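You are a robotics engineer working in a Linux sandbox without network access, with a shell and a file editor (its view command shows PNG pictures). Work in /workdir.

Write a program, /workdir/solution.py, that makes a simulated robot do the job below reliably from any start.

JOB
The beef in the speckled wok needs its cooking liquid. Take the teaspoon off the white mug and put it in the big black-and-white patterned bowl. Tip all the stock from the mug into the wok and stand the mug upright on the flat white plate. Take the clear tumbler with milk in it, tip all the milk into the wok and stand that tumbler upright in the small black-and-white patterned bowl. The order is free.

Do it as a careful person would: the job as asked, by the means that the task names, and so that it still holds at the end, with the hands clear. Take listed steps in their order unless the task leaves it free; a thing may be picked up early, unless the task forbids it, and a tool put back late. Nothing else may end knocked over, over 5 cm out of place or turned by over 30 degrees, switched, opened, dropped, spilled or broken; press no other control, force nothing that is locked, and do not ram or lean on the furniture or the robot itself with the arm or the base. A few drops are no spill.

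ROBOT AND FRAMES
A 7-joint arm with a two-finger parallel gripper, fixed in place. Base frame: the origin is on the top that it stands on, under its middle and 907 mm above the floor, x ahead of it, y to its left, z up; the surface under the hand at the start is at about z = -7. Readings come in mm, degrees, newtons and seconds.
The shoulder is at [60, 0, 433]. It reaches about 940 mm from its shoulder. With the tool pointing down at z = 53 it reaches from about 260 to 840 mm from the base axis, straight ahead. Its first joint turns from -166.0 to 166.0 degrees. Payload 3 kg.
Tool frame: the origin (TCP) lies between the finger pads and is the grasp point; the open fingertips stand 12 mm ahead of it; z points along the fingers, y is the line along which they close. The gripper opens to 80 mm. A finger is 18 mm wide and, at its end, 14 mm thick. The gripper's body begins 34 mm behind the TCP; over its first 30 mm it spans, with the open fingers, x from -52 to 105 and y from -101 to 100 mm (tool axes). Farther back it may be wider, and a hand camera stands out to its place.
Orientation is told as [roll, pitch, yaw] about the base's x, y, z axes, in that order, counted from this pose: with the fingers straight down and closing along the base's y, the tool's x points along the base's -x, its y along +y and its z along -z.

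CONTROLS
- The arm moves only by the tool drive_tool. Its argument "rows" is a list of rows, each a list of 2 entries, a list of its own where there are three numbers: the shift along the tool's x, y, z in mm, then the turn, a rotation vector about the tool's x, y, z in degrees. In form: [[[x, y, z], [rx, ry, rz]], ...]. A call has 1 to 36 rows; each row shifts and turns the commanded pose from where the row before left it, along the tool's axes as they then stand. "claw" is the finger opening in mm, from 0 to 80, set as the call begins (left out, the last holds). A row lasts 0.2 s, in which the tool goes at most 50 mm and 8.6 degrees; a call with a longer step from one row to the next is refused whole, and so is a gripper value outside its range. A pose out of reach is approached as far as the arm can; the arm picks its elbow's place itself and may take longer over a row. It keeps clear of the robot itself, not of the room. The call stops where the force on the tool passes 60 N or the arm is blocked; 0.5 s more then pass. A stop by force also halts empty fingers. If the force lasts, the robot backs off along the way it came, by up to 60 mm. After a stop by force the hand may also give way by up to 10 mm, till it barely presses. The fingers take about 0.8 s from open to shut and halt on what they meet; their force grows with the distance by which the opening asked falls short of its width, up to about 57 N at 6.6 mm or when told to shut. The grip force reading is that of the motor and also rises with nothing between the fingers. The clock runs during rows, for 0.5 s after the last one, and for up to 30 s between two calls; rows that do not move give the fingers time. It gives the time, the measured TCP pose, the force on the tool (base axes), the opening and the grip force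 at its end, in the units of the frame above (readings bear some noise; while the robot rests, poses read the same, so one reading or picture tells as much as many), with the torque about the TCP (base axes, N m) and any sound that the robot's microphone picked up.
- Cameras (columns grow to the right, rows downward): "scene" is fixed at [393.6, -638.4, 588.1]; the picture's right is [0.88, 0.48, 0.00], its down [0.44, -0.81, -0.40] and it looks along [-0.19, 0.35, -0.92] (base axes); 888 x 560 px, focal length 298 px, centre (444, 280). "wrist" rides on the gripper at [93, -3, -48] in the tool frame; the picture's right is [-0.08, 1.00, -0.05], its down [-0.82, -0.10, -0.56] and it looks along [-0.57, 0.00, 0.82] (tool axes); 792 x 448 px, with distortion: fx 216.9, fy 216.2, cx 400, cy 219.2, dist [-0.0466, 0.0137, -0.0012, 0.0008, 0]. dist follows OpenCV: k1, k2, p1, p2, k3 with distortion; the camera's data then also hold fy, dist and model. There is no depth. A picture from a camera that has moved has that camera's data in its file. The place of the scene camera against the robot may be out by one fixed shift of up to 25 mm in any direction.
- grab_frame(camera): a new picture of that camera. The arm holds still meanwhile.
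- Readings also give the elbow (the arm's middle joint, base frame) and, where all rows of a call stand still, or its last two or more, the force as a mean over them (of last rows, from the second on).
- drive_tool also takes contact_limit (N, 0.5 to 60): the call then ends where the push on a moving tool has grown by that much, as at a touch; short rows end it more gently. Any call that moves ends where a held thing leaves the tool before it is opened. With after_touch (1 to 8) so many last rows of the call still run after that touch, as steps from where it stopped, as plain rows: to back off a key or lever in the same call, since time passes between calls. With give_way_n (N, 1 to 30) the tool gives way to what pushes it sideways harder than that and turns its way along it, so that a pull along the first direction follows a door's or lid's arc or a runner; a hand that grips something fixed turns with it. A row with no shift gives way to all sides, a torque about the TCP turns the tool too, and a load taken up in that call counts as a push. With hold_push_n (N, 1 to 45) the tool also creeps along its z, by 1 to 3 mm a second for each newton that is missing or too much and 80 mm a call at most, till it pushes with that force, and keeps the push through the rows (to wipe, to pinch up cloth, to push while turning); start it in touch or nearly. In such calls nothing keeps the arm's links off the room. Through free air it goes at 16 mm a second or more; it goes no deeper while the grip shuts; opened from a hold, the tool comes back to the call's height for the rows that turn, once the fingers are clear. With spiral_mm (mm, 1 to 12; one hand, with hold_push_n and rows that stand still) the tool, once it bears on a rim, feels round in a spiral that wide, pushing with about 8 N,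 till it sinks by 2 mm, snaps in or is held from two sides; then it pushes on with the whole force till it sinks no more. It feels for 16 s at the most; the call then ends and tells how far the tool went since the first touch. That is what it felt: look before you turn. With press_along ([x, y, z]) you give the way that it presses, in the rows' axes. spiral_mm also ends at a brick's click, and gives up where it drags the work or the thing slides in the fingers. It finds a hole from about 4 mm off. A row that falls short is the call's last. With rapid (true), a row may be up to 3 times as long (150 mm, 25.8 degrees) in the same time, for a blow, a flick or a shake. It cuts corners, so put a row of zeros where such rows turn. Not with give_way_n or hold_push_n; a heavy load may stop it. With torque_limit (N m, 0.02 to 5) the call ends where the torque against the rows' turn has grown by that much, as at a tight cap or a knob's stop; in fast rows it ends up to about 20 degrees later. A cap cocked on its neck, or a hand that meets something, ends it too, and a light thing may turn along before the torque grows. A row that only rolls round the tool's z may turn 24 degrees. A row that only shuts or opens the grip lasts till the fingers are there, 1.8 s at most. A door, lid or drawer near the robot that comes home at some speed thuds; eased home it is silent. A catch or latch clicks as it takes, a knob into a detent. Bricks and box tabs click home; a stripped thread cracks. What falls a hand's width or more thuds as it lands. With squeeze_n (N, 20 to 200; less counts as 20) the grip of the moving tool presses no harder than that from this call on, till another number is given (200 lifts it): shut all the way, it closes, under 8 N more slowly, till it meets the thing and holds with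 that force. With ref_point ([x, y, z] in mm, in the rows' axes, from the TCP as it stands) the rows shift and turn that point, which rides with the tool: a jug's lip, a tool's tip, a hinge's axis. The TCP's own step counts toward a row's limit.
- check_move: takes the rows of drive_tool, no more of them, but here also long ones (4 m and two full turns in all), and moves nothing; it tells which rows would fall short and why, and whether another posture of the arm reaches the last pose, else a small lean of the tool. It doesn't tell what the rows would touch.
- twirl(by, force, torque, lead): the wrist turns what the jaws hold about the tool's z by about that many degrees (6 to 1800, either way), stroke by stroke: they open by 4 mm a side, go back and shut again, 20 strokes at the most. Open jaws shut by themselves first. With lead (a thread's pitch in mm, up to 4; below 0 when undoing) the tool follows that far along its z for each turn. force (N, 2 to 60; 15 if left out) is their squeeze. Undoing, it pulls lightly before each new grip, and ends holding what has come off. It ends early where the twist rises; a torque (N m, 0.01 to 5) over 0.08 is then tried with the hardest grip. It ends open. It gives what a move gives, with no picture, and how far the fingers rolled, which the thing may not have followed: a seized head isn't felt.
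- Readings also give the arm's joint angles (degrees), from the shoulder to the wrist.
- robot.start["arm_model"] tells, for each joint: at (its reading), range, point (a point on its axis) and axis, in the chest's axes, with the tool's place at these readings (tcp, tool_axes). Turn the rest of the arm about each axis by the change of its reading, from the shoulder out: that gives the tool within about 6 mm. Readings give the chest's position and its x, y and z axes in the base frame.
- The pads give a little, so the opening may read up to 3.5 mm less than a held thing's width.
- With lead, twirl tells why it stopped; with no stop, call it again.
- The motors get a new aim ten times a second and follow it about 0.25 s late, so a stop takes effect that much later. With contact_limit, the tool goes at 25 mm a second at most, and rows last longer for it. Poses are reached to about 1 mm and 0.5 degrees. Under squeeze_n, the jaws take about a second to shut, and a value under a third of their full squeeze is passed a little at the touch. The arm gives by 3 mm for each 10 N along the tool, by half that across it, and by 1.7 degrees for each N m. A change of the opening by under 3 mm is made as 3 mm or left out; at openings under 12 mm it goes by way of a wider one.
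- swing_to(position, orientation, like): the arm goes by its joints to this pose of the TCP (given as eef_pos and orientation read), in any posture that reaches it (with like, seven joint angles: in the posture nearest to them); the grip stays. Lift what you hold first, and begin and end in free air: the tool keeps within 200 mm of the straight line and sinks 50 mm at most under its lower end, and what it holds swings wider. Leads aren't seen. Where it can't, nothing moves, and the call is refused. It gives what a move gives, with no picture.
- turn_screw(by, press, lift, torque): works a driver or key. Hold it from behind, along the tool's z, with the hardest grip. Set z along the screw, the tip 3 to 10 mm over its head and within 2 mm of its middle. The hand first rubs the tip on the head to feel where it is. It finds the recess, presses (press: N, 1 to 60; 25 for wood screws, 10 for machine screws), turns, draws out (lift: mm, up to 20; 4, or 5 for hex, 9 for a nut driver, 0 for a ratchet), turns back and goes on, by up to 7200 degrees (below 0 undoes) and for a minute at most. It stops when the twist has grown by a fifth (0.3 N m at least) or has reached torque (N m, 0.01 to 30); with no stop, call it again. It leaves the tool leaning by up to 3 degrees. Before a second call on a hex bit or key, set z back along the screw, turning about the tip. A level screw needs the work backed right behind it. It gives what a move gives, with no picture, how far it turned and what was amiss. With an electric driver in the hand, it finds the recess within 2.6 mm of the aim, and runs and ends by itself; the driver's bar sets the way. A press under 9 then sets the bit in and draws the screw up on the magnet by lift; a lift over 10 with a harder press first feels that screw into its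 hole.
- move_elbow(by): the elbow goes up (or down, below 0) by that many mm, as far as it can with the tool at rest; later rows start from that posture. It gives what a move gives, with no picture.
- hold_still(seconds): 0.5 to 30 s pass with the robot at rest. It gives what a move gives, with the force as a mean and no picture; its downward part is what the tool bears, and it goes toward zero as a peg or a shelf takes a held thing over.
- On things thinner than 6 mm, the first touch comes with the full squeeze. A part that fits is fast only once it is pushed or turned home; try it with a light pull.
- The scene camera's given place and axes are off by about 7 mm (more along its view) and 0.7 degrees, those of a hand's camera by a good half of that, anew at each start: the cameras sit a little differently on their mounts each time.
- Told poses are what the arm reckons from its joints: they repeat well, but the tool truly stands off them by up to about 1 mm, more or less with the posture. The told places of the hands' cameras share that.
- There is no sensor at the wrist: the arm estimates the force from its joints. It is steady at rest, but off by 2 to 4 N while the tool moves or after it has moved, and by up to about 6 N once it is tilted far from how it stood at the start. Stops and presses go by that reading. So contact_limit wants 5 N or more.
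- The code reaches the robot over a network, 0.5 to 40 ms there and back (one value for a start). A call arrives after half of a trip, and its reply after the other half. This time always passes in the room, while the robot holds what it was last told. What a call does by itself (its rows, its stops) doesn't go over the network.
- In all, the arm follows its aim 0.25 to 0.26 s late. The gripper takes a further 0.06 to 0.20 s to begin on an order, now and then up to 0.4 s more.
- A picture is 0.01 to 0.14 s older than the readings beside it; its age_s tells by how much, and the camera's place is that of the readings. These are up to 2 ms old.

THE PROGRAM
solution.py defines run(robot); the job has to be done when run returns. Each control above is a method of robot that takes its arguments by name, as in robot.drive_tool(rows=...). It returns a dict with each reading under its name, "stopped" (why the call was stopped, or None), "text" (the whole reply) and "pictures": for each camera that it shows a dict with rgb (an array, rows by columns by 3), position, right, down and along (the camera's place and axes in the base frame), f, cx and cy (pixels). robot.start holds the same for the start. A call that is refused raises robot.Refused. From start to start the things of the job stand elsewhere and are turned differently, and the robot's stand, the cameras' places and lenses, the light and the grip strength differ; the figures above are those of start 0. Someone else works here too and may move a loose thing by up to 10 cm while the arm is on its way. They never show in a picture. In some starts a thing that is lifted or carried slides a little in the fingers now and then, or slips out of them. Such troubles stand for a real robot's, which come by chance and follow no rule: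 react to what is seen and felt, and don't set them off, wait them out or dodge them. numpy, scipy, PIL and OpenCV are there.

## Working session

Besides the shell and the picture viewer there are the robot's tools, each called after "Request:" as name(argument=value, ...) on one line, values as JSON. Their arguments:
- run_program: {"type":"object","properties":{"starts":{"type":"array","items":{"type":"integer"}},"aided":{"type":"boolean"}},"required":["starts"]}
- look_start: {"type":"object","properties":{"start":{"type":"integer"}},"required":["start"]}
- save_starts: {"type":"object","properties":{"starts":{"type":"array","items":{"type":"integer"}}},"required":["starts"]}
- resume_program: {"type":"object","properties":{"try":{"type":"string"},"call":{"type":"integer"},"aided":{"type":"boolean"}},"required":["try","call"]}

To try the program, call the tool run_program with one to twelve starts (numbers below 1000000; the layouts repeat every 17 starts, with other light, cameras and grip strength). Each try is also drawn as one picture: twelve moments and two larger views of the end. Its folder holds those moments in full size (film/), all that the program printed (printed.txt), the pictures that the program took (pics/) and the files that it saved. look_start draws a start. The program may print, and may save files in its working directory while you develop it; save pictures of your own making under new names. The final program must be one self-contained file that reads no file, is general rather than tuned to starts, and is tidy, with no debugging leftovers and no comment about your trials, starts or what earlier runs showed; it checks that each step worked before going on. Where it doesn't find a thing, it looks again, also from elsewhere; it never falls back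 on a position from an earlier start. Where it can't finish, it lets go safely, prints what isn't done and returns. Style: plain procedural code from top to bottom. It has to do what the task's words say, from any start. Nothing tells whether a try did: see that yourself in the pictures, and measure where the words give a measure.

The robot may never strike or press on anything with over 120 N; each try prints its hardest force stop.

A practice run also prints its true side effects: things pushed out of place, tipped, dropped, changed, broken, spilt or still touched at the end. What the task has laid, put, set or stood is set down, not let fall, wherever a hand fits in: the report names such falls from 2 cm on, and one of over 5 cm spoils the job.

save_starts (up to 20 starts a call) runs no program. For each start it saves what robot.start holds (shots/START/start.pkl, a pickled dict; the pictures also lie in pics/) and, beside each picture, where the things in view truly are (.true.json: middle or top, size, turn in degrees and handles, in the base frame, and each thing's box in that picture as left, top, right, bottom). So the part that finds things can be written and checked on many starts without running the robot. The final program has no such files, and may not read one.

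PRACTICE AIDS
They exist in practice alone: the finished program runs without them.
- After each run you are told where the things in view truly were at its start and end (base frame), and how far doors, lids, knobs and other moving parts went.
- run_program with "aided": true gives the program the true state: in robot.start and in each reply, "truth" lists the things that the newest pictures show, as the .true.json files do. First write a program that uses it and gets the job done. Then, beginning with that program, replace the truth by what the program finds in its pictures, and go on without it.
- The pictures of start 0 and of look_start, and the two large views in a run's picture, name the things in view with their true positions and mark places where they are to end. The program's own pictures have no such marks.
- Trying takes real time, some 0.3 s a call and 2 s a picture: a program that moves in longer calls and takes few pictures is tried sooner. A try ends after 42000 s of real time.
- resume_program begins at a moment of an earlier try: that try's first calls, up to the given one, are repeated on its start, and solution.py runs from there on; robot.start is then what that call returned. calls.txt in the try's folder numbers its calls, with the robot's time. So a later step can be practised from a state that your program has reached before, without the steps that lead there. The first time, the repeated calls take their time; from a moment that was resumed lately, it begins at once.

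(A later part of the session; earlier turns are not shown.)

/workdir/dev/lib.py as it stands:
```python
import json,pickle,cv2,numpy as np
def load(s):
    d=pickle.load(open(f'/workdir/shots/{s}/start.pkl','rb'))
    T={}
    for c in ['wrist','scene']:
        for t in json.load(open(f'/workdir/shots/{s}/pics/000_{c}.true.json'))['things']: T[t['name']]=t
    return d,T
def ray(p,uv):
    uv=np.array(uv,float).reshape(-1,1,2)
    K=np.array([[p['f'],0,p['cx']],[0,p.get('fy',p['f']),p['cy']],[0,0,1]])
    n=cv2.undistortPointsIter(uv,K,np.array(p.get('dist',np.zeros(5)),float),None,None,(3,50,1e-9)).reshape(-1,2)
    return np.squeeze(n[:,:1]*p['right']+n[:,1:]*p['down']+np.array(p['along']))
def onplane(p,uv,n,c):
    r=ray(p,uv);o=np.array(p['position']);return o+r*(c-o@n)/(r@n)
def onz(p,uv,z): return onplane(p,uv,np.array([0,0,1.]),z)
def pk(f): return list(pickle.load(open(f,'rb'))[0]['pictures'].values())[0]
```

View /workdir/dev/o.png

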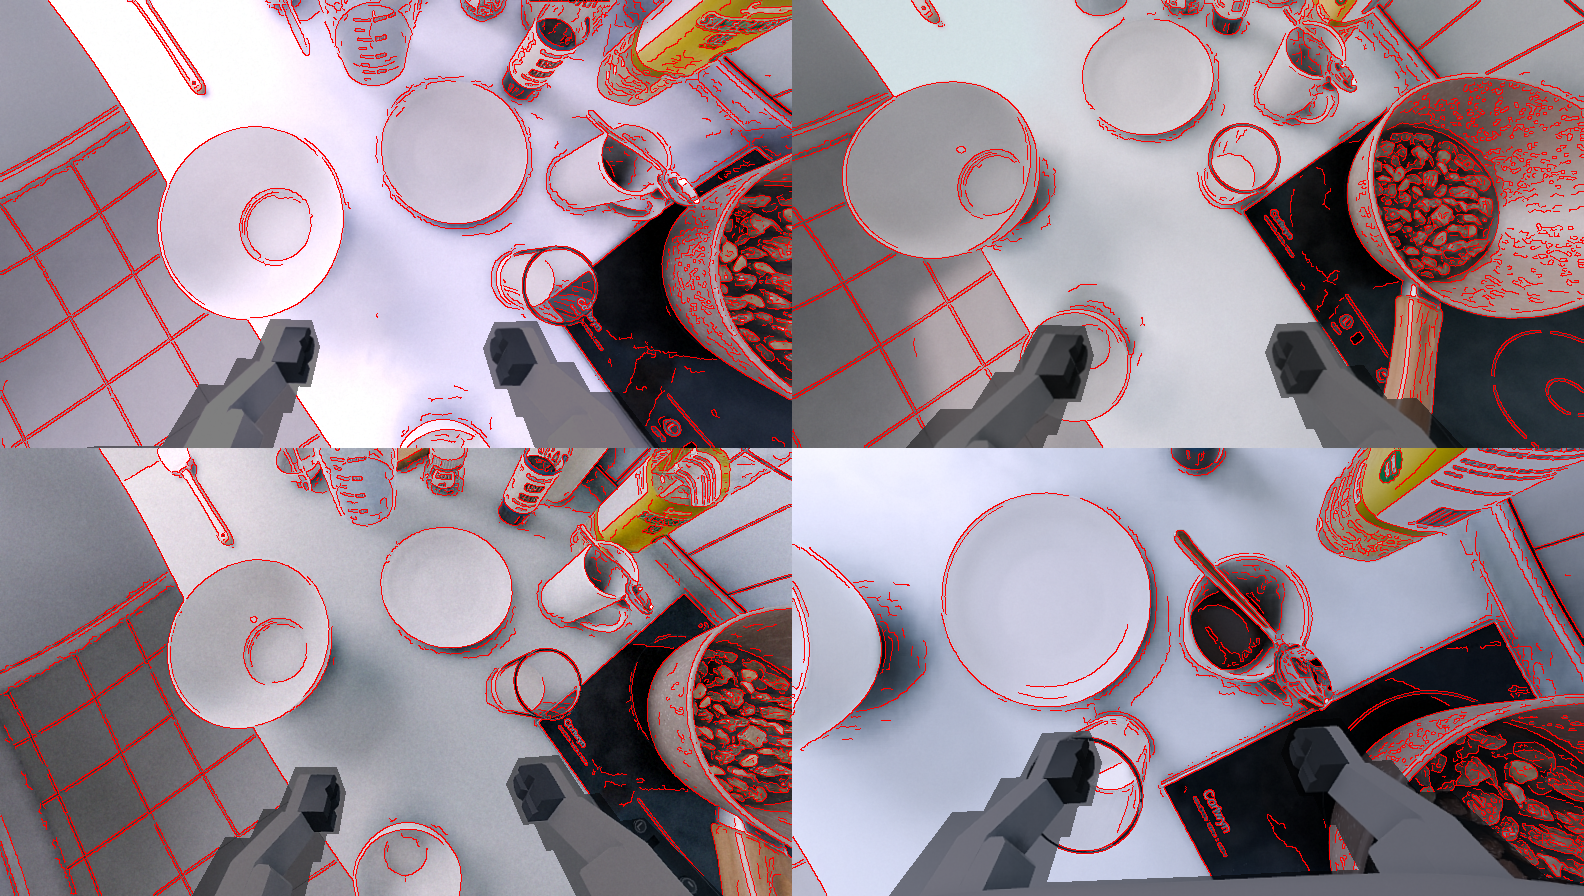

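```bash
cd /workdir/dev && wc -l src/*.py wrap.py common.py && cat src/a_head.py src/b_arm.py
```

```text
  103 src/a_head.py
  207 src/b_arm.py
   96 src/c_move.py
  142 src/d_pic.py
  102 src/e_find.py
  283 src/f_job.py
   30 wrap.py
   27 common.py
  990 total
"""Put the teaspoon in the big bowl, then empty the tumbler and the mug into the wok and set them down.

Everything is found with the wrist camera, which is first calibrated on the finger pads. Cups are
pinched at the rim. Each move is rehearsed on a model of the arm, to keep it off the cooker hood,
the wall and the things on the counter. Lengths are in mm and angles in degrees; a pose is a 4 x 4 matrix.
"""
from collections import namedtuple
from itertools import product
from types import SimpleNamespace

import cv2
import numpy as np
from scipy.optimize import least_squares
from scipy.sparse import csr_matrix
from scipy.sparse.csgraph import dijkstra
from scipy.spatial import cKDTree
from scipy.spatial.transform import Rotation

X, Y, UP = np.eye(3)
FINGERS_DOWN = np.diag([-1.0, 1.0, -1.0])
STILL = [[0, 0, 0], [0, 0, 0]]

# Usual outer radius of a vessel's rim, its height over the counter, the least match that counts as seeing it, and the
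# edges that it shows: each as its distance from the outside, and 1 or -1 where it gets brighter or darker outwards.
Vessel = namedtuple("Vessel", "radius height least edges")
VESSELS = {
    "wok": Vessel(144, 92, 0.38, [(0, 0), (3, 0)]),
    "big bowl": Vessel(105, 85, 0.55, [(0, 0)]),
    "plate": Vessel(100, 20, 0.55, [(0, 0)]),
    "small bowl": Vessel(63, 57, 0.52, [(0, 0)]),
    "tumbler": Vessel(39.5, 91, 0.45, [(0, 1), (3, -1)]),
    "mug": Vessel(39.5, 95, 0.4, [(0, 0), (4.5, 1)])}
# Where each cup is to stand, how far under that vessel's rim it will rest, and how its wall flares.
Cup = namedtuple("Cup", "stand sunk flare")
CUPS = {"tumbler": Cup("small bowl", 45, 4), "mug": Cup("plate", 11, 2)}
# The teaspoon from the tip of its bowl to the end of its stem: place, half width, height of its edge.
SPOON = np.array([
    [-70, 1, 11], [-68, 5.5, 11], [-62, 10.5, 10.5], [-55, 13.5, 10], [-47, 14.5, 10], [-39, 13.5, 10], [-32, 11, 10],
    [-25, 5, 10.5], [-20, 2.7, 11.5], [-10, 2.3, 12.5], [10, 2.6, 7], [30, 2.9, 2], [45, 3.4, -0.5], [66, 4, -1],
    [70, 1, -1]])
HOB_HALF = (302, 185)
HOB_FROM_STAND = (317, -405, 0)  # roughly, in the hob's axes


class Trouble(Exception):
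    """A step cannot go on."""


# ---------------------------------------------------------------- geometry

def turn(axis, angle):
    return Rotation.from_rotvec(np.asarray(axis, float) * angle, degrees=True).as_matrix()


def heading(angle):
    angle = np.radians(angle)
    return np.stack([np.cos(angle), np.sin(angle), 0 * angle], -1)


def bearing(vector):
    return np.degrees(np.arctan2(vector[1], vector[0]))


def wrap(angle):
    return (angle + 180) % 360 - 180


def length(vectors):
    return np.linalg.norm(vectors, axis=-1)


def grid(*axes):
    return np.stack(np.meshgrid(*axes, indexing="ij"), -1).reshape(-1, len(axes)).astype(float)


def pose(position=(0, 0, 0), axes=np.eye(3)):
    result = np.eye(4)
    result[:3, :3], result[:3, 3] = axes, position
    return result


def placed(frame, points):
    return np.asarray(points, float) @ frame[:3, :3].T + frame[:3, 3]


def raised(frame, by):
    return pose(UP * by) @ frame


def tilt_of(frame):
    return np.degrees(np.arccos(np.clip(frame[2, 2], -1, 1)))


def leaning(direction, lean):
    """Tool axes whose fingers lean from straight down towards a direction, with the camera on top."""
    return turn(UP, direction) @ turn(Y, -lean) @ np.diag([1.0, -1.0, -1.0])


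def tool_pose(reading):
    axes = Rotation.from_euler("xyz", reading["orientation"], degrees=True).as_matrix() @ FINGERS_DOWN
    return pose(reading["eef_pos"], axes)


# ---------------------------------------------------------------- models of the arm and the room

# Balls that cover the links: a joint, two steps from it as (joint whose axis gives the way, length), radius.
LINK_BALLS = np.array(
    [[1, 2, along, 1, 0, 62] for along in (120, 180, 240)]
    + [[3, 2, 0, 3, aside, 62] for aside in (-62, 0, 62)]
    + [[5, 4, -back, 5, aside, radius] for back, aside, radius in (
        (320, 0, 62), (270, 0, 60), (220, 0, 60), (180, 50, 48), (140, 80, 35), (95, 88, 35), (50, 92, 38),
        (0, 80, 55), (0, 0, 58))])
# Balls that cover the hand and the fingers, in tool axes: x, y, z, radius.
HAND_BALLS = np.vstack([
    grid([-12, 12], np.linspace(-94, 94, 7), [-43], [9]), grid([0], [-70, -35, 0, 35, 70], [-80], [33]),
    grid([-34], [0], [-65, -95], [20]), grid([0], [-75, 75], [-125], [32]),
    grid([0], [0], [-130, -180, -240], [50]), [[100, 0, -60, 30]],
    grid([0], [-20, 20], [0], [14]), grid([0], [-35, 35], [-24], [14])])

# The room in the hob's axes (x along the counter, y towards its front): two corners, distance to keep.
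ROOM = np.array([
    [-305, -400, 745, 305, 282, 1500, 55],      # cooker hood
    [-3000, -900, -50, 3000, -245, 2000, 30],   # wall
    [465, -400, 290, 1300, -105, 600, 30],      # shelf
    [-3000, -900, -100, 3000, 560, 0, 0],       # counter
    [-305, -190, 0, 120, 270, 112, 5],          # hob, with the handle of the wok
    [410, -400, 0, 1300, -50, 280, 5],          # tall bottles along the wall
    [525, -400, 0, 1300, 25, 185, 0],           # bottles and jars before them
    [675, -400, 0, 1300, 280, 150, 5],          # measuring jug
    [-3000, -900, 0, -500, 900, 330, 20]], float)  # whatever stands behind the robot
# The robot's foot plate, column and mast, as upright posts in the base frame: top, radius.
STAND = [((-20, 0, 130), 270), ((60, 0, 330), 120), ((-185, 150, 1500), 45)]


def read_arm(start):
    model, origin, axes = start["arm_model"], np.array(start["chest position"]), np.array(start["chest axes"])
    low, high = np.array(model["range"], float).T
    low[3] = max(low[3], 27)  # the arm is straight here
    joint_axes = np.array(model["axis"]) @ axes
    return SimpleNamespace(
        at=np.array(model["at"]), low=low, high=high, points=np.array(model["point"]) @ axes + origin,
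        axes=joint_axes / length(joint_axes)[:, None],
        tool=pose(np.array(model["tcp"]) @ axes + origin, (np.array(model["tool_axes"]) @ axes).T))


def forward(arm, joints):
    """Tool poses, joint points and joint axes for rows of joint angles."""
    frames = np.tile(np.eye(4), (len(joints), 1, 1))
    rotation, shift = frames[:, :3, :3], frames[:, :3, 3]
    points, axes = [], []
    for point, axis, angle in zip(arm.points, arm.axes, np.radians(joints - arm.at).T[:, :, None, None]):
        points.append(rotation @ point + shift)
        axes.append(rotation @ axis)
        cross = np.cross(np.eye(3), axis)
        rotation[:] = rotation @ (np.eye(3) + np.sin(angle) * cross + (1 - np.cos(angle)) * (cross @ cross))
        shift[:] = points[-1] - rotation @ point
    return frames @ arm.tool, np.stack(points, 1), np.stack(axes, 1)


def solve(arm, goals, joints, rounds):
    """Move rows of joint angles to tool poses by the least joint motion, as the arm does; also give the miss."""
    for _ in range(rounds):
        tool, points, axes = forward(arm, joints)
        twist = Rotation.from_matrix(goals[..., :3, :3] @ tool[:, :3, :3].transpose(0, 2, 1)).as_rotvec()
        error = np.hstack([(goals[..., :3, 3] - tool[:, :3, 3]) / 300, twist])
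        if length(error).max() < 1e-3:
            break
        effect = np.concatenate([np.cross(axes, tool[:, None, :3, 3] - points) / 300, axes], 2)
        normal = effect.transpose(0, 2, 1) @ effect + 1e-3 * np.eye(6)
        step = np.degrees(effect @ np.linalg.solve(normal, error[..., None]))[..., 0]
        step *= 20 / np.maximum(np.abs(step).max(1, keepdims=True), 20)
        joints = np.clip(joints + step, arm.low, arm.high)
    return joints, 300 * length(error)


def clearance(job, joints, with_load=False):
    """Room to spare around each ball of the arm, beyond the distances to keep, for rows of joint angles."""
    tool, points, axes = forward(job.arm, joints)
    joint, first, along, second, aside, radii = LINK_BALLS.T
    hand = np.vstack([HAND_BALLS, job.load]) if with_load else HAND_BALLS
    centres = np.concatenate([
        points[:, joint] + axes[:, first] * along[:, None] + axes[:, second] * aside[:, None],
        hand[:, :3] @ tool[:, :3, :3].transpose(0, 2, 1) + tool[:, None, :3, 3]], 1)
    local = placed(np.linalg.inv(job.hob), centres)
    outside = [(np.maximum(box[:3] - local, local - box[3:6]), box[6]) for box in ROOM]
    for top, radius in [(rim.centre, rim.radius + 3) for name, rim in job.rims.items()
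                        if name not in job.worked_on] + job.posts:
        offset = centres - top
        outside.append((np.stack([length(offset[..., :2]) - radius, offset[..., 2]], -1), 0))
    gaps = np.min([length(np.maximum(by, 0)) + np.minimum(by.max(-1), 0) - keep for by, keep in outside], 0)
    return gaps - np.r_[radii, hand[:, 3]]


def ease(job, joints):
    """How comfortable postures are: below 0 they come too near an obstacle or the end of a joint."""
    to_end = np.minimum(joints - job.arm.low, job.arm.high - joints).min(1)
    spare = np.stack([clearance(job, joints).min(1), 2 * (to_end - 7)])
    return np.minimum(spare, 0).sum(0) + np.clip(spare, 0, 25).min(0)


def between(first, second, share):
    """Poses part of the way along the straight lines between rows of poses."""
    twist = Rotation.from_matrix(second[:, :3, :3] @ first[:, :3, :3].transpose(0, 2, 1)).as_rotvec()
    result = first + (second - first) * share
    result[:, :3, :3] = Rotation.from_rotvec(twist * share).as_matrix() @ first[:, :3, :3]
    return result


def steps_between(first, second, shift, angle):
    """How many steps of at most this shift and angle lead from poses to others."""
    twist = Rotation.from_matrix(second[..., :3, :3] @ np.swapaxes(first[..., :3, :3], -1, -2)).magnitude()
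    return 1 + int(max(np.max(np.degrees(twist)) / angle, np.max(length((second - first)[..., :3, 3])) / shift))


def rehearse(job, paths, joints):
    """The least ease met when each row of joint angles follows its path of tool poses."""
    least = np.full(len(joints), np.inf)
    for first, second in zip(paths.swapaxes(0, 1), paths.swapaxes(0, 1)[1:]):
        count = steps_between(first, second, 40, 12)
        for step in range(1, count + 1):
            moved, miss = solve(job.arm, between(first, second, step / count), joints, 4)
            whirl = np.maximum(np.abs(moved - joints).max(1) - 25, 0)
            joints = moved
            least = np.minimum(least, ease(job, joints) - 10 * np.maximum(miss - 1.5, 0) - whirl)
    return least


def postures(job, goal):
    """Distinct sets of joint angles that put the tool at a pose."""
    side = bearing(goal[:3, 3] - job.arm.points[0])
    seeds = np.array([[side - 0.8 * swivel, 40, swivel, 110, forearm, 20, hand] for swivel, (forearm, hand)
                      in product(range(-90, 31, 10), ((-70, -110), (0, -170), (70, -200), (80, 80), (0, 0)))], float)
    joints, miss = solve(job.arm, goal, seeds, 40)
    joints = joints[miss < 0.5]
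    return joints[np.unique(np.round(joints / 8), axis=0, return_index=True)[1]]


def swing_safety(job, starts, ends):
    """Least room to spare on swings between rows of joint angles; a part that starts too near has to draw away."""
    shares = np.linspace(0, 1, 17)[:, None, None] ** 1.3
    joints = starts + (ends - starts) * shares
    spare = clearance(job, joints.reshape(-1, 7), with_load=True).reshape(*joints.shape[:2], -1)
    owed = np.minimum(spare[0] + np.abs(joints - starts)[..., :4].max(2, keepdims=True), 0)
    track = forward(job.arm, joints.reshape(-1, 7))[0][:, :3, 3].reshape(len(shares), -1, 3)
    bulge = length(track - track[0] - (track[-1] - track[0]) * shares).max(0)
    sag = np.minimum(track[0, :, 2], track[-1, :, 2]) - track[..., 2].min(0)
    return np.min([(spare - owed)[1:].min((0, 2)), 150 - bulge, 35 - sag], 0)


def cheapest_way(nodes, links, costs, first, last):
    """The nodes after the first on the cheapest way through a graph."""
    before = dijkstra(csr_matrix((costs, links), (len(nodes),) * 2), indices=first, return_predecessors=True)[1]
    way = []
    while last != first:
        way, last = [nodes[last]] + way, before[last]
    return way


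def folded_way(job, start, end):
    """Postures with the elbow folded that lead round the hood from one posture towards another."""
    upper = grid(range(-152, 153, 8), range(-88, 89, 8), range(-152, 153, 8)) + job.random.uniform(-4, 4, 3)
    nodes = np.hstack([upper, np.tile(start[3:], (len(upper), 1))])
    nodes[:, 3] = job.random.uniform(159, 168)
    nodes[:, 5] = np.maximum(20 - upper[:, 1] * np.cos(np.radians(upper[:, 2])), -20)
    toll = 1 + np.exp(-np.clip(clearance(job, nodes, with_load=True).min(1), -150, 50) / 6)
    tree = cKDTree(upper)
    pairs = tree.query_pairs(14, output_type="ndarray")
    one, other = links = np.vstack([pairs, pairs[:, ::-1]]).T
    return cheapest_way(nodes, links, length(upper[one] - upper[other]) * toll[other],
                        *tree.query([start[:3], end[:3]])[1])


def route(job, end):
    """Joint angles to swing through on the way to a posture, and the room to spare on that way."""
    start = np.array(job.now["joint angles"])
    enough = min(clearance(job, end[None], with_load=True).min(), 0) - 5
    best = ([end], swing_safety(job, start[None], end)[0])
    if best[1] < enough:
        stops = start + (end - start) * job.random.uniform(0.1, 0.9, (900, 1))
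        stops += job.random.normal(size=stops.shape) * [22, 14, 22, 14, 15, 10, 20]
        stops = np.clip(stops, job.arm.low + 10, job.arm.high - 14)
        stops = stops[np.argsort(-np.minimum(clearance(job, stops, with_load=True).min(1), 5), kind="stable")[:250]]
        safety = np.minimum(swing_safety(job, start[None], stops), swing_safety(job, stops, end))
        pick = np.argmax(np.minimum(safety, 3) - 0.05 * (length(stops - start) + length(stops - end)))
        best = max(best, ([stops[pick], end], safety[pick]), key=lambda way: way[1])
    if best[1] < enough:
        folded = folded_way(job, start, end)[::-2][::-1]
        unfolding = [np.r_[stop[:3], (stop[3:] + end[3:]) / 2] for stop in folded[-6:]]
        nodes = np.array([start, *folded, *unfolding, end])
        one, other = links = np.triu_indices(len(nodes), 1)
        costs = 1 + (np.minimum(swing_safety(job, nodes[one], nodes[other]), 0) / 8) ** 2
        stops = cheapest_way(nodes, links, costs, 0, len(nodes) - 1)
        safety = swing_safety(job, np.array([start] + stops[:-1]), np.array(stops)).min()
        best = max(best, (stops, safety), key=lambda way: way[1])
    return best


def way_out(job):
    """A posture close by that takes every part of the arm that is near the hood straight away from it."""
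    start = np.array([job.now["joint angles"]])
    steps = job.random.normal(size=(3000, 7)) * [1, 1, 1, 1, 0, 0, 0]
    steps *= 25 / length(steps)[:, None]
    steps = steps[((start + steps > job.arm.low + 10) & (start + steps < job.arm.high - 12)).all(1)]
    before = clearance(job, start)
    gains = [((clearance(job, start + steps * share) - before) / share + 2 * np.maximum(before, 0)).min(1)
             for share in (0.1, 1)]
    heights = forward(job.arm, start + steps)[0][:, 2, 3]
    return (start + steps)[np.argmax(np.min(gains + [heights - 220], 0))]
```

```bash
cd /workdir/dev && cat src/c_move.py src/d_pic.py
```

```text
# ---------------------------------------------------------------- moving

def drive(job, goals, shift=35, angle=7, **options):
    """Take the tool along straight lines through poses, by at most shift and angle a row; False if stopped."""
    rows, at = [], tool_pose(job.now)
    for goal in goals:
        count = steps_between(at, goal, shift, angle)
        twist = Rotation.from_matrix(at[:3, :3].T @ goal[:3, :3]).as_rotvec(degrees=True) / count
        for step in range(count):
            axes = at[:3, :3] @ turn(twist, step)
            rows.append([(axes.T @ (goal - at)[:3, 3] / count).tolist(), twist.tolist()])
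        at = goal
    for first in range(0, len(rows), 36):
        job.now = job.robot.drive_tool(rows=rows[first:first + 36], **options)
        if job.now["stopped"]:
            return False
    return True


def move(job, goals, shift=35, angle=7, **options):
    if not drive(job, goals, shift, angle, **options):
        raise Trouble("the arm was stopped on its way")


def set_claw(job, opening, **options):
    job.now = job.robot.drive_tool(rows=[STILL] * 2, claw=opening, **options)


def swing_straight(job, end):
    goal = forward(job.arm, end[None])[0][0]
    angles = Rotation.from_matrix(goal[:3, :3] @ FINGERS_DOWN).as_euler("xyz", degrees=True)
    job.now = job.robot.swing_to(position=goal[:3, 3].tolist(), orientation=angles.tolist(), like=end.tolist())
    if job.now["stopped"]:
        raise Trouble("the arm was stopped on its way")


def swing(job, end):
    """Go to a posture through free air."""
    for _ in range(4):
        stops, safety = route(job, end)
        if safety < -25:
            continue
        try:
            for stop in stops:
                swing_straight(job, stop)
            return
        except job.robot.Refused:
            continue
    raise Trouble("there is no clear way for the arm")


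def merit(eases):
    return eases + 2 * np.minimum(eases, 0)


def choose(job, paths, costs):
    """The best of several paths of tool poses: its number, the posture to begin it in, and its ease."""
    known, numbers, joints = {}, [], []
    for number, path in enumerate(paths):
        key = path[0].tobytes()
        if key not in known:
            known[key] = postures(job, path[0])
        numbers += [number] * len(known[key])
        joints += list(known[key])
    if not numbers:
        return 0, None, -np.inf
    numbers, joints = np.array(numbers), np.array(joints)
    first_ease = ease(job, joints)
    keep = first_ease >= min(first_ease.max() - 15, 0)
    numbers, joints = numbers[keep], joints[keep]
    eases = rehearse(job, np.array(paths)[numbers], joints)
    best = np.argmax(merit(eases) - np.array(costs)[numbers] - 0.05 * length(joints - job.now["joint angles"]))
    return numbers[best], joints[best], eases[best]


def begin_best(job, paths, costs=(0,), may_swing=True):
    """Go to the beginning of the best of several paths, in a straight line if that is comfortable; give its number."""
    here = tool_pose(job.now)
    eases = rehearse(job, np.array([[here, *path] for path in paths]),
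                     np.tile(job.now["joint angles"], (len(paths), 1)))
    number = np.argmax(merit(eases) - costs)
    least, posture = eases[number], None
    if may_swing and merit(least) - costs[number] < 3:
        other = choose(job, paths, costs)
        if merit(other[2]) - costs[other[0]] > merit(least) - costs[number] + 6:
            number, posture, least = other
    TRACE("best", number, "of", len(paths), "ease", int(least), "cost", int(costs[number]), posture)
    if least < -22:
        raise Trouble("the arm has no room for a move")
    if posture is None:
        move(job, paths[number][:1])
    else:
        swing(job, posture)
    return number


# ---------------------------------------------------------------- pictures

def project(pic, points):
    """Pixels of points, and which of them lie in the picture."""
    offset = np.asarray(points, float) - pic["position"]
    depth = offset @ pic["along"]
    x, y = (offset @ pic[axis] / np.maximum(depth, 1e-3) for axis in ("right", "down"))
    r2 = np.minimum(x * x + y * y, 6)
    k1, k2, p1, p2, k3 = pic.get("dist", np.zeros(5))
    gain = 1 + r2 * (k1 + r2 * (k2 + r2 * k3))
    u = pic["f"] * (x * gain + 2 * p1 * x * y + p2 * (r2 + 2 * x * x)) + pic["cx"] - 0.5
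    v = pic.get("fy", pic["f"]) * (y * gain + p1 * (r2 + 2 * y * y) + 2 * p2 * x * y) + pic["cy"] - 0.5
    rows, columns = pic["rgb"].shape[:2]
    inside = (depth > 5) & (r2 < 6) & (u > 1) & (u < columns - 2) & (v > 1) & (v < rows - 2)
    return np.clip(np.stack([u, v], -1), -3000, 3000), inside


def sample(pic, image, points):
    """Values of an image where points appear, and which of them lie in the picture."""
    pixels, inside = project(pic, points)
    table = pixels.reshape(-1, pixels.shape[-2], 2).astype(np.float32)
    values = cv2.remap(image, table, None, cv2.INTER_LINEAR, borderMode=cv2.BORDER_REPLICATE)
    return values.reshape(inside.shape + image.shape[2:]), inside


def brightness(pic, blur):
    """The picture in grey, where 1 is about as bright as the counter."""
    grey = cv2.GaussianBlur(pic["rgb"].astype(np.float32).mean(2), (0, 0), blur)
    return grey / np.float32(np.percentile(grey, 70))


def camera_shift(pics):
    """How far the wrist camera sits from its told place, in tool axes, from the dark sides of the pads."""
    edge = np.vstack([grid([9], [9], np.linspace(-4, 7.5, 6)), grid([9], np.linspace(3, 7.5, 6), [9.3]),
                      grid([9], np.linspace(3, 7.5, 6), [-5.8])])
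    outward = np.repeat([Y, UP, -UP], 6, 0)
    finger = np.vstack([grid([9], [11, 12.5], [-6, -2, 2, 6]), [[9, 13, -9], [9, 14.5, -12], [9, 16, -15]]])

    def match(pic, side, shifts, gap):
        shade = np.log(brightness(pic, gap) + 0.1)
        dark, around, white = (
            sample(pic, shade, placed(pic["tool"], (points + Y * pic["opening"] / 2) * [1, side, 1]
                                      - shifts[:, None]))[0]
            for points in (edge - outward * gap, edge + outward * gap, finger))
        contrast = np.clip(around - dark, -0.5, 1.2).reshape(-1, 3, 6).mean(2)
        return (np.sqrt(np.maximum(contrast, 0)) @ [1.5, 1, 0.7] + np.minimum(white.mean(1) - dark.mean(1), 0.8)
                - 2 * dark.std(1) - 3 * white.std(1))

    best = np.zeros(3)
    for reach, step, gap in ((19.5, 1.5, 1.5), (3, 0.5, 0.9), (1, 0.2, 0.7)):
        shifts = best + grid(*[np.arange(-reach, reach + step / 2, step)] * 3)
        scores = np.mean([match(pic, side, shifts, gap) for pic, side in product(pics, (-1, 1))], 0)
        best = shifts[scores.argmax()]
    return best, scores.max()


def hidden_by(pic, points, centres, radii):
    """Which points lie behind any of some balls."""
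    rays = points - pic["position"]
    reach = length(rays)
    hidden = np.zeros(reach.shape, bool)
    for centre, radius in zip(centres - pic["position"], radii):
        nearest = np.clip(rays @ centre / reach, 0, reach)
        hidden |= centre @ centre - 2 * nearest * (rays @ centre) / reach + nearest ** 2 < radius ** 2
    return hidden


def clear_of_hand(pic):
    """Which pixels of a wrist picture show neither the fingers nor the palm."""
    half = pic["opening"] / 2
    blocks = [grid([-10, 10], side * (half + np.array(across)), along) for side in (-1, 1)
              for across, along in (((-2, 16), (-6, 12)), ((3, 22), (-16, -6)), ((6, 31), (-40, -16)))]
    blocks += [grid([-10, 20], [y, y + 20], [-50, -35]) for y in range(-100, 100, 20)]
    clear = np.ones(pic["rgb"].shape[:2], np.uint8)
    for block in blocks:
        cv2.fillConvexPoly(clear, cv2.convexHull(project(pic, placed(pic["tool"], block))[0].astype(np.int32)), 0)
    return clear


def edge_distances(pic):
    """For 16 directions: how far each pixel is from an edge that gets brighter that way, in quarter pixels."""
    shade = brightness(pic, 1.0) * 2000
    dx, dy = cv2.Sobel(shade, -1, 1, 0), cv2.Sobel(shade, -1, 0, 1)
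    slope = np.hypot(dx, dy) + 1e-3
    sharp = cv2.morphologyEx(slope, cv2.MORPH_TOPHAT, np.ones((7, 7)))
    grain = max(np.median(sharp), 25)
    edges = pic["clear"] * cv2.Canny(np.int16(dx * sharp / slope), np.int16(dy * sharp / slope),
                                     2.5 * grain, 5 * grain, L2gradient=True)
    way = np.degrees(np.arctan2(dy, dx))
    away = [np.uint8((edges == 0) | (np.abs(wrap(way - angle)) > 22)) for angle in np.arange(16) * 22.5]
    return np.uint8([np.minimum(4 * cv2.distanceTransform(mask, cv2.DIST_L2, 5), 255) for mask in away])


def find_hob(job, pics):
    """The pose of the middle of the black hob, at whose front corner the robot stands, and how well it shows."""
    cell, half = 6, 170
    steps = np.arange(-half, half + 1) * cell
    points = grid(steps, steps, [job.counter + 5]).reshape(len(steps), len(steps), 3)
    column = job.arm.points[0] * [1, 1, 0] + np.outer(range(130, 500, 60), UP)
    total, weight = np.zeros((2, len(steps), len(steps)), np.float32)
    for pic in pics:
        values, seen = sample(pic, brightness(pic, 0.7), points)
        for height in (60, 100):
            on_stand = points + (pic["position"] - points) * height / pic["position"][2]
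            seen &= (np.abs(on_stand[..., 0] + 20) > 215) | (np.abs(on_stand[..., 1]) > 195)
        seen &= ~hidden_by(pic, points, column, [95] * len(column))
        share = seen * (4.0 * sample(pic, pic["clear"], points)[0] if "clear" in pic else 1.0)
        total += share * np.clip((0.5 - values) * 6, -0.5, 1)
        weight += share
    darkness = total / np.maximum(weight, 1)
    window = grid(*[np.arange(-64, 65) * cell] * 2, [0]).reshape(129, 129, 3)
    beyond = (np.abs(window[8:-8, 8:-8, :2]) - HOB_HALF).max(2)
    pattern = np.select([beyond < -24, beyond < 0, beyond < 24], [0.15, 1, -1]).astype(np.float32)
    shifts = window[56:-56, 56:-56].reshape(-1, 3)
    best = (-np.inf, None)
    for axes in [turn(UP, angle) for angle in range(-90, 91)]:
        table = ((window + HOB_FROM_STAND) @ axes.T / cell + half)[..., 1::-1].astype(np.float32)
        scores = cv2.matchTemplate(cv2.remap(darkness, table, None, cv2.INTER_LINEAR), pattern, cv2.TM_CCORR)
        scores = scores.ravel() / np.abs(pattern).sum() - 0.02 * (length(shifts) / 50) ** 2
        if scores.max() > best[0]:
            best = (scores.max(), pose(axes @ (shifts[scores.argmax()] + HOB_FROM_STAND) + UP * job.counter, axes))
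    return best[::-1]


def calibrated(job, pic):
    """A picture of the wrist camera with its true place, the tool's pose and the opening added."""
    tool = camera_pose(pic) @ np.linalg.inv(job.camera)
    pic = dict(pic, tool=tool, opening=job.now["opening"], position=pic["position"] + tool[:3, :3] @ job.camera_shift)
    pic["clear"] = clear_of_hand(pic)
    pic["edges"] = edge_distances(pic)
    return pic


def camera_pose(pic):
    axes = Rotation.from_matrix(np.array([pic["right"], pic["down"], pic["along"]]).T)
    return pose(pic["position"], axes.as_matrix())


def look(job):
    return calibrated(job, job.robot.grab_frame(camera="wrist")["pictures"]["wrist"])
```

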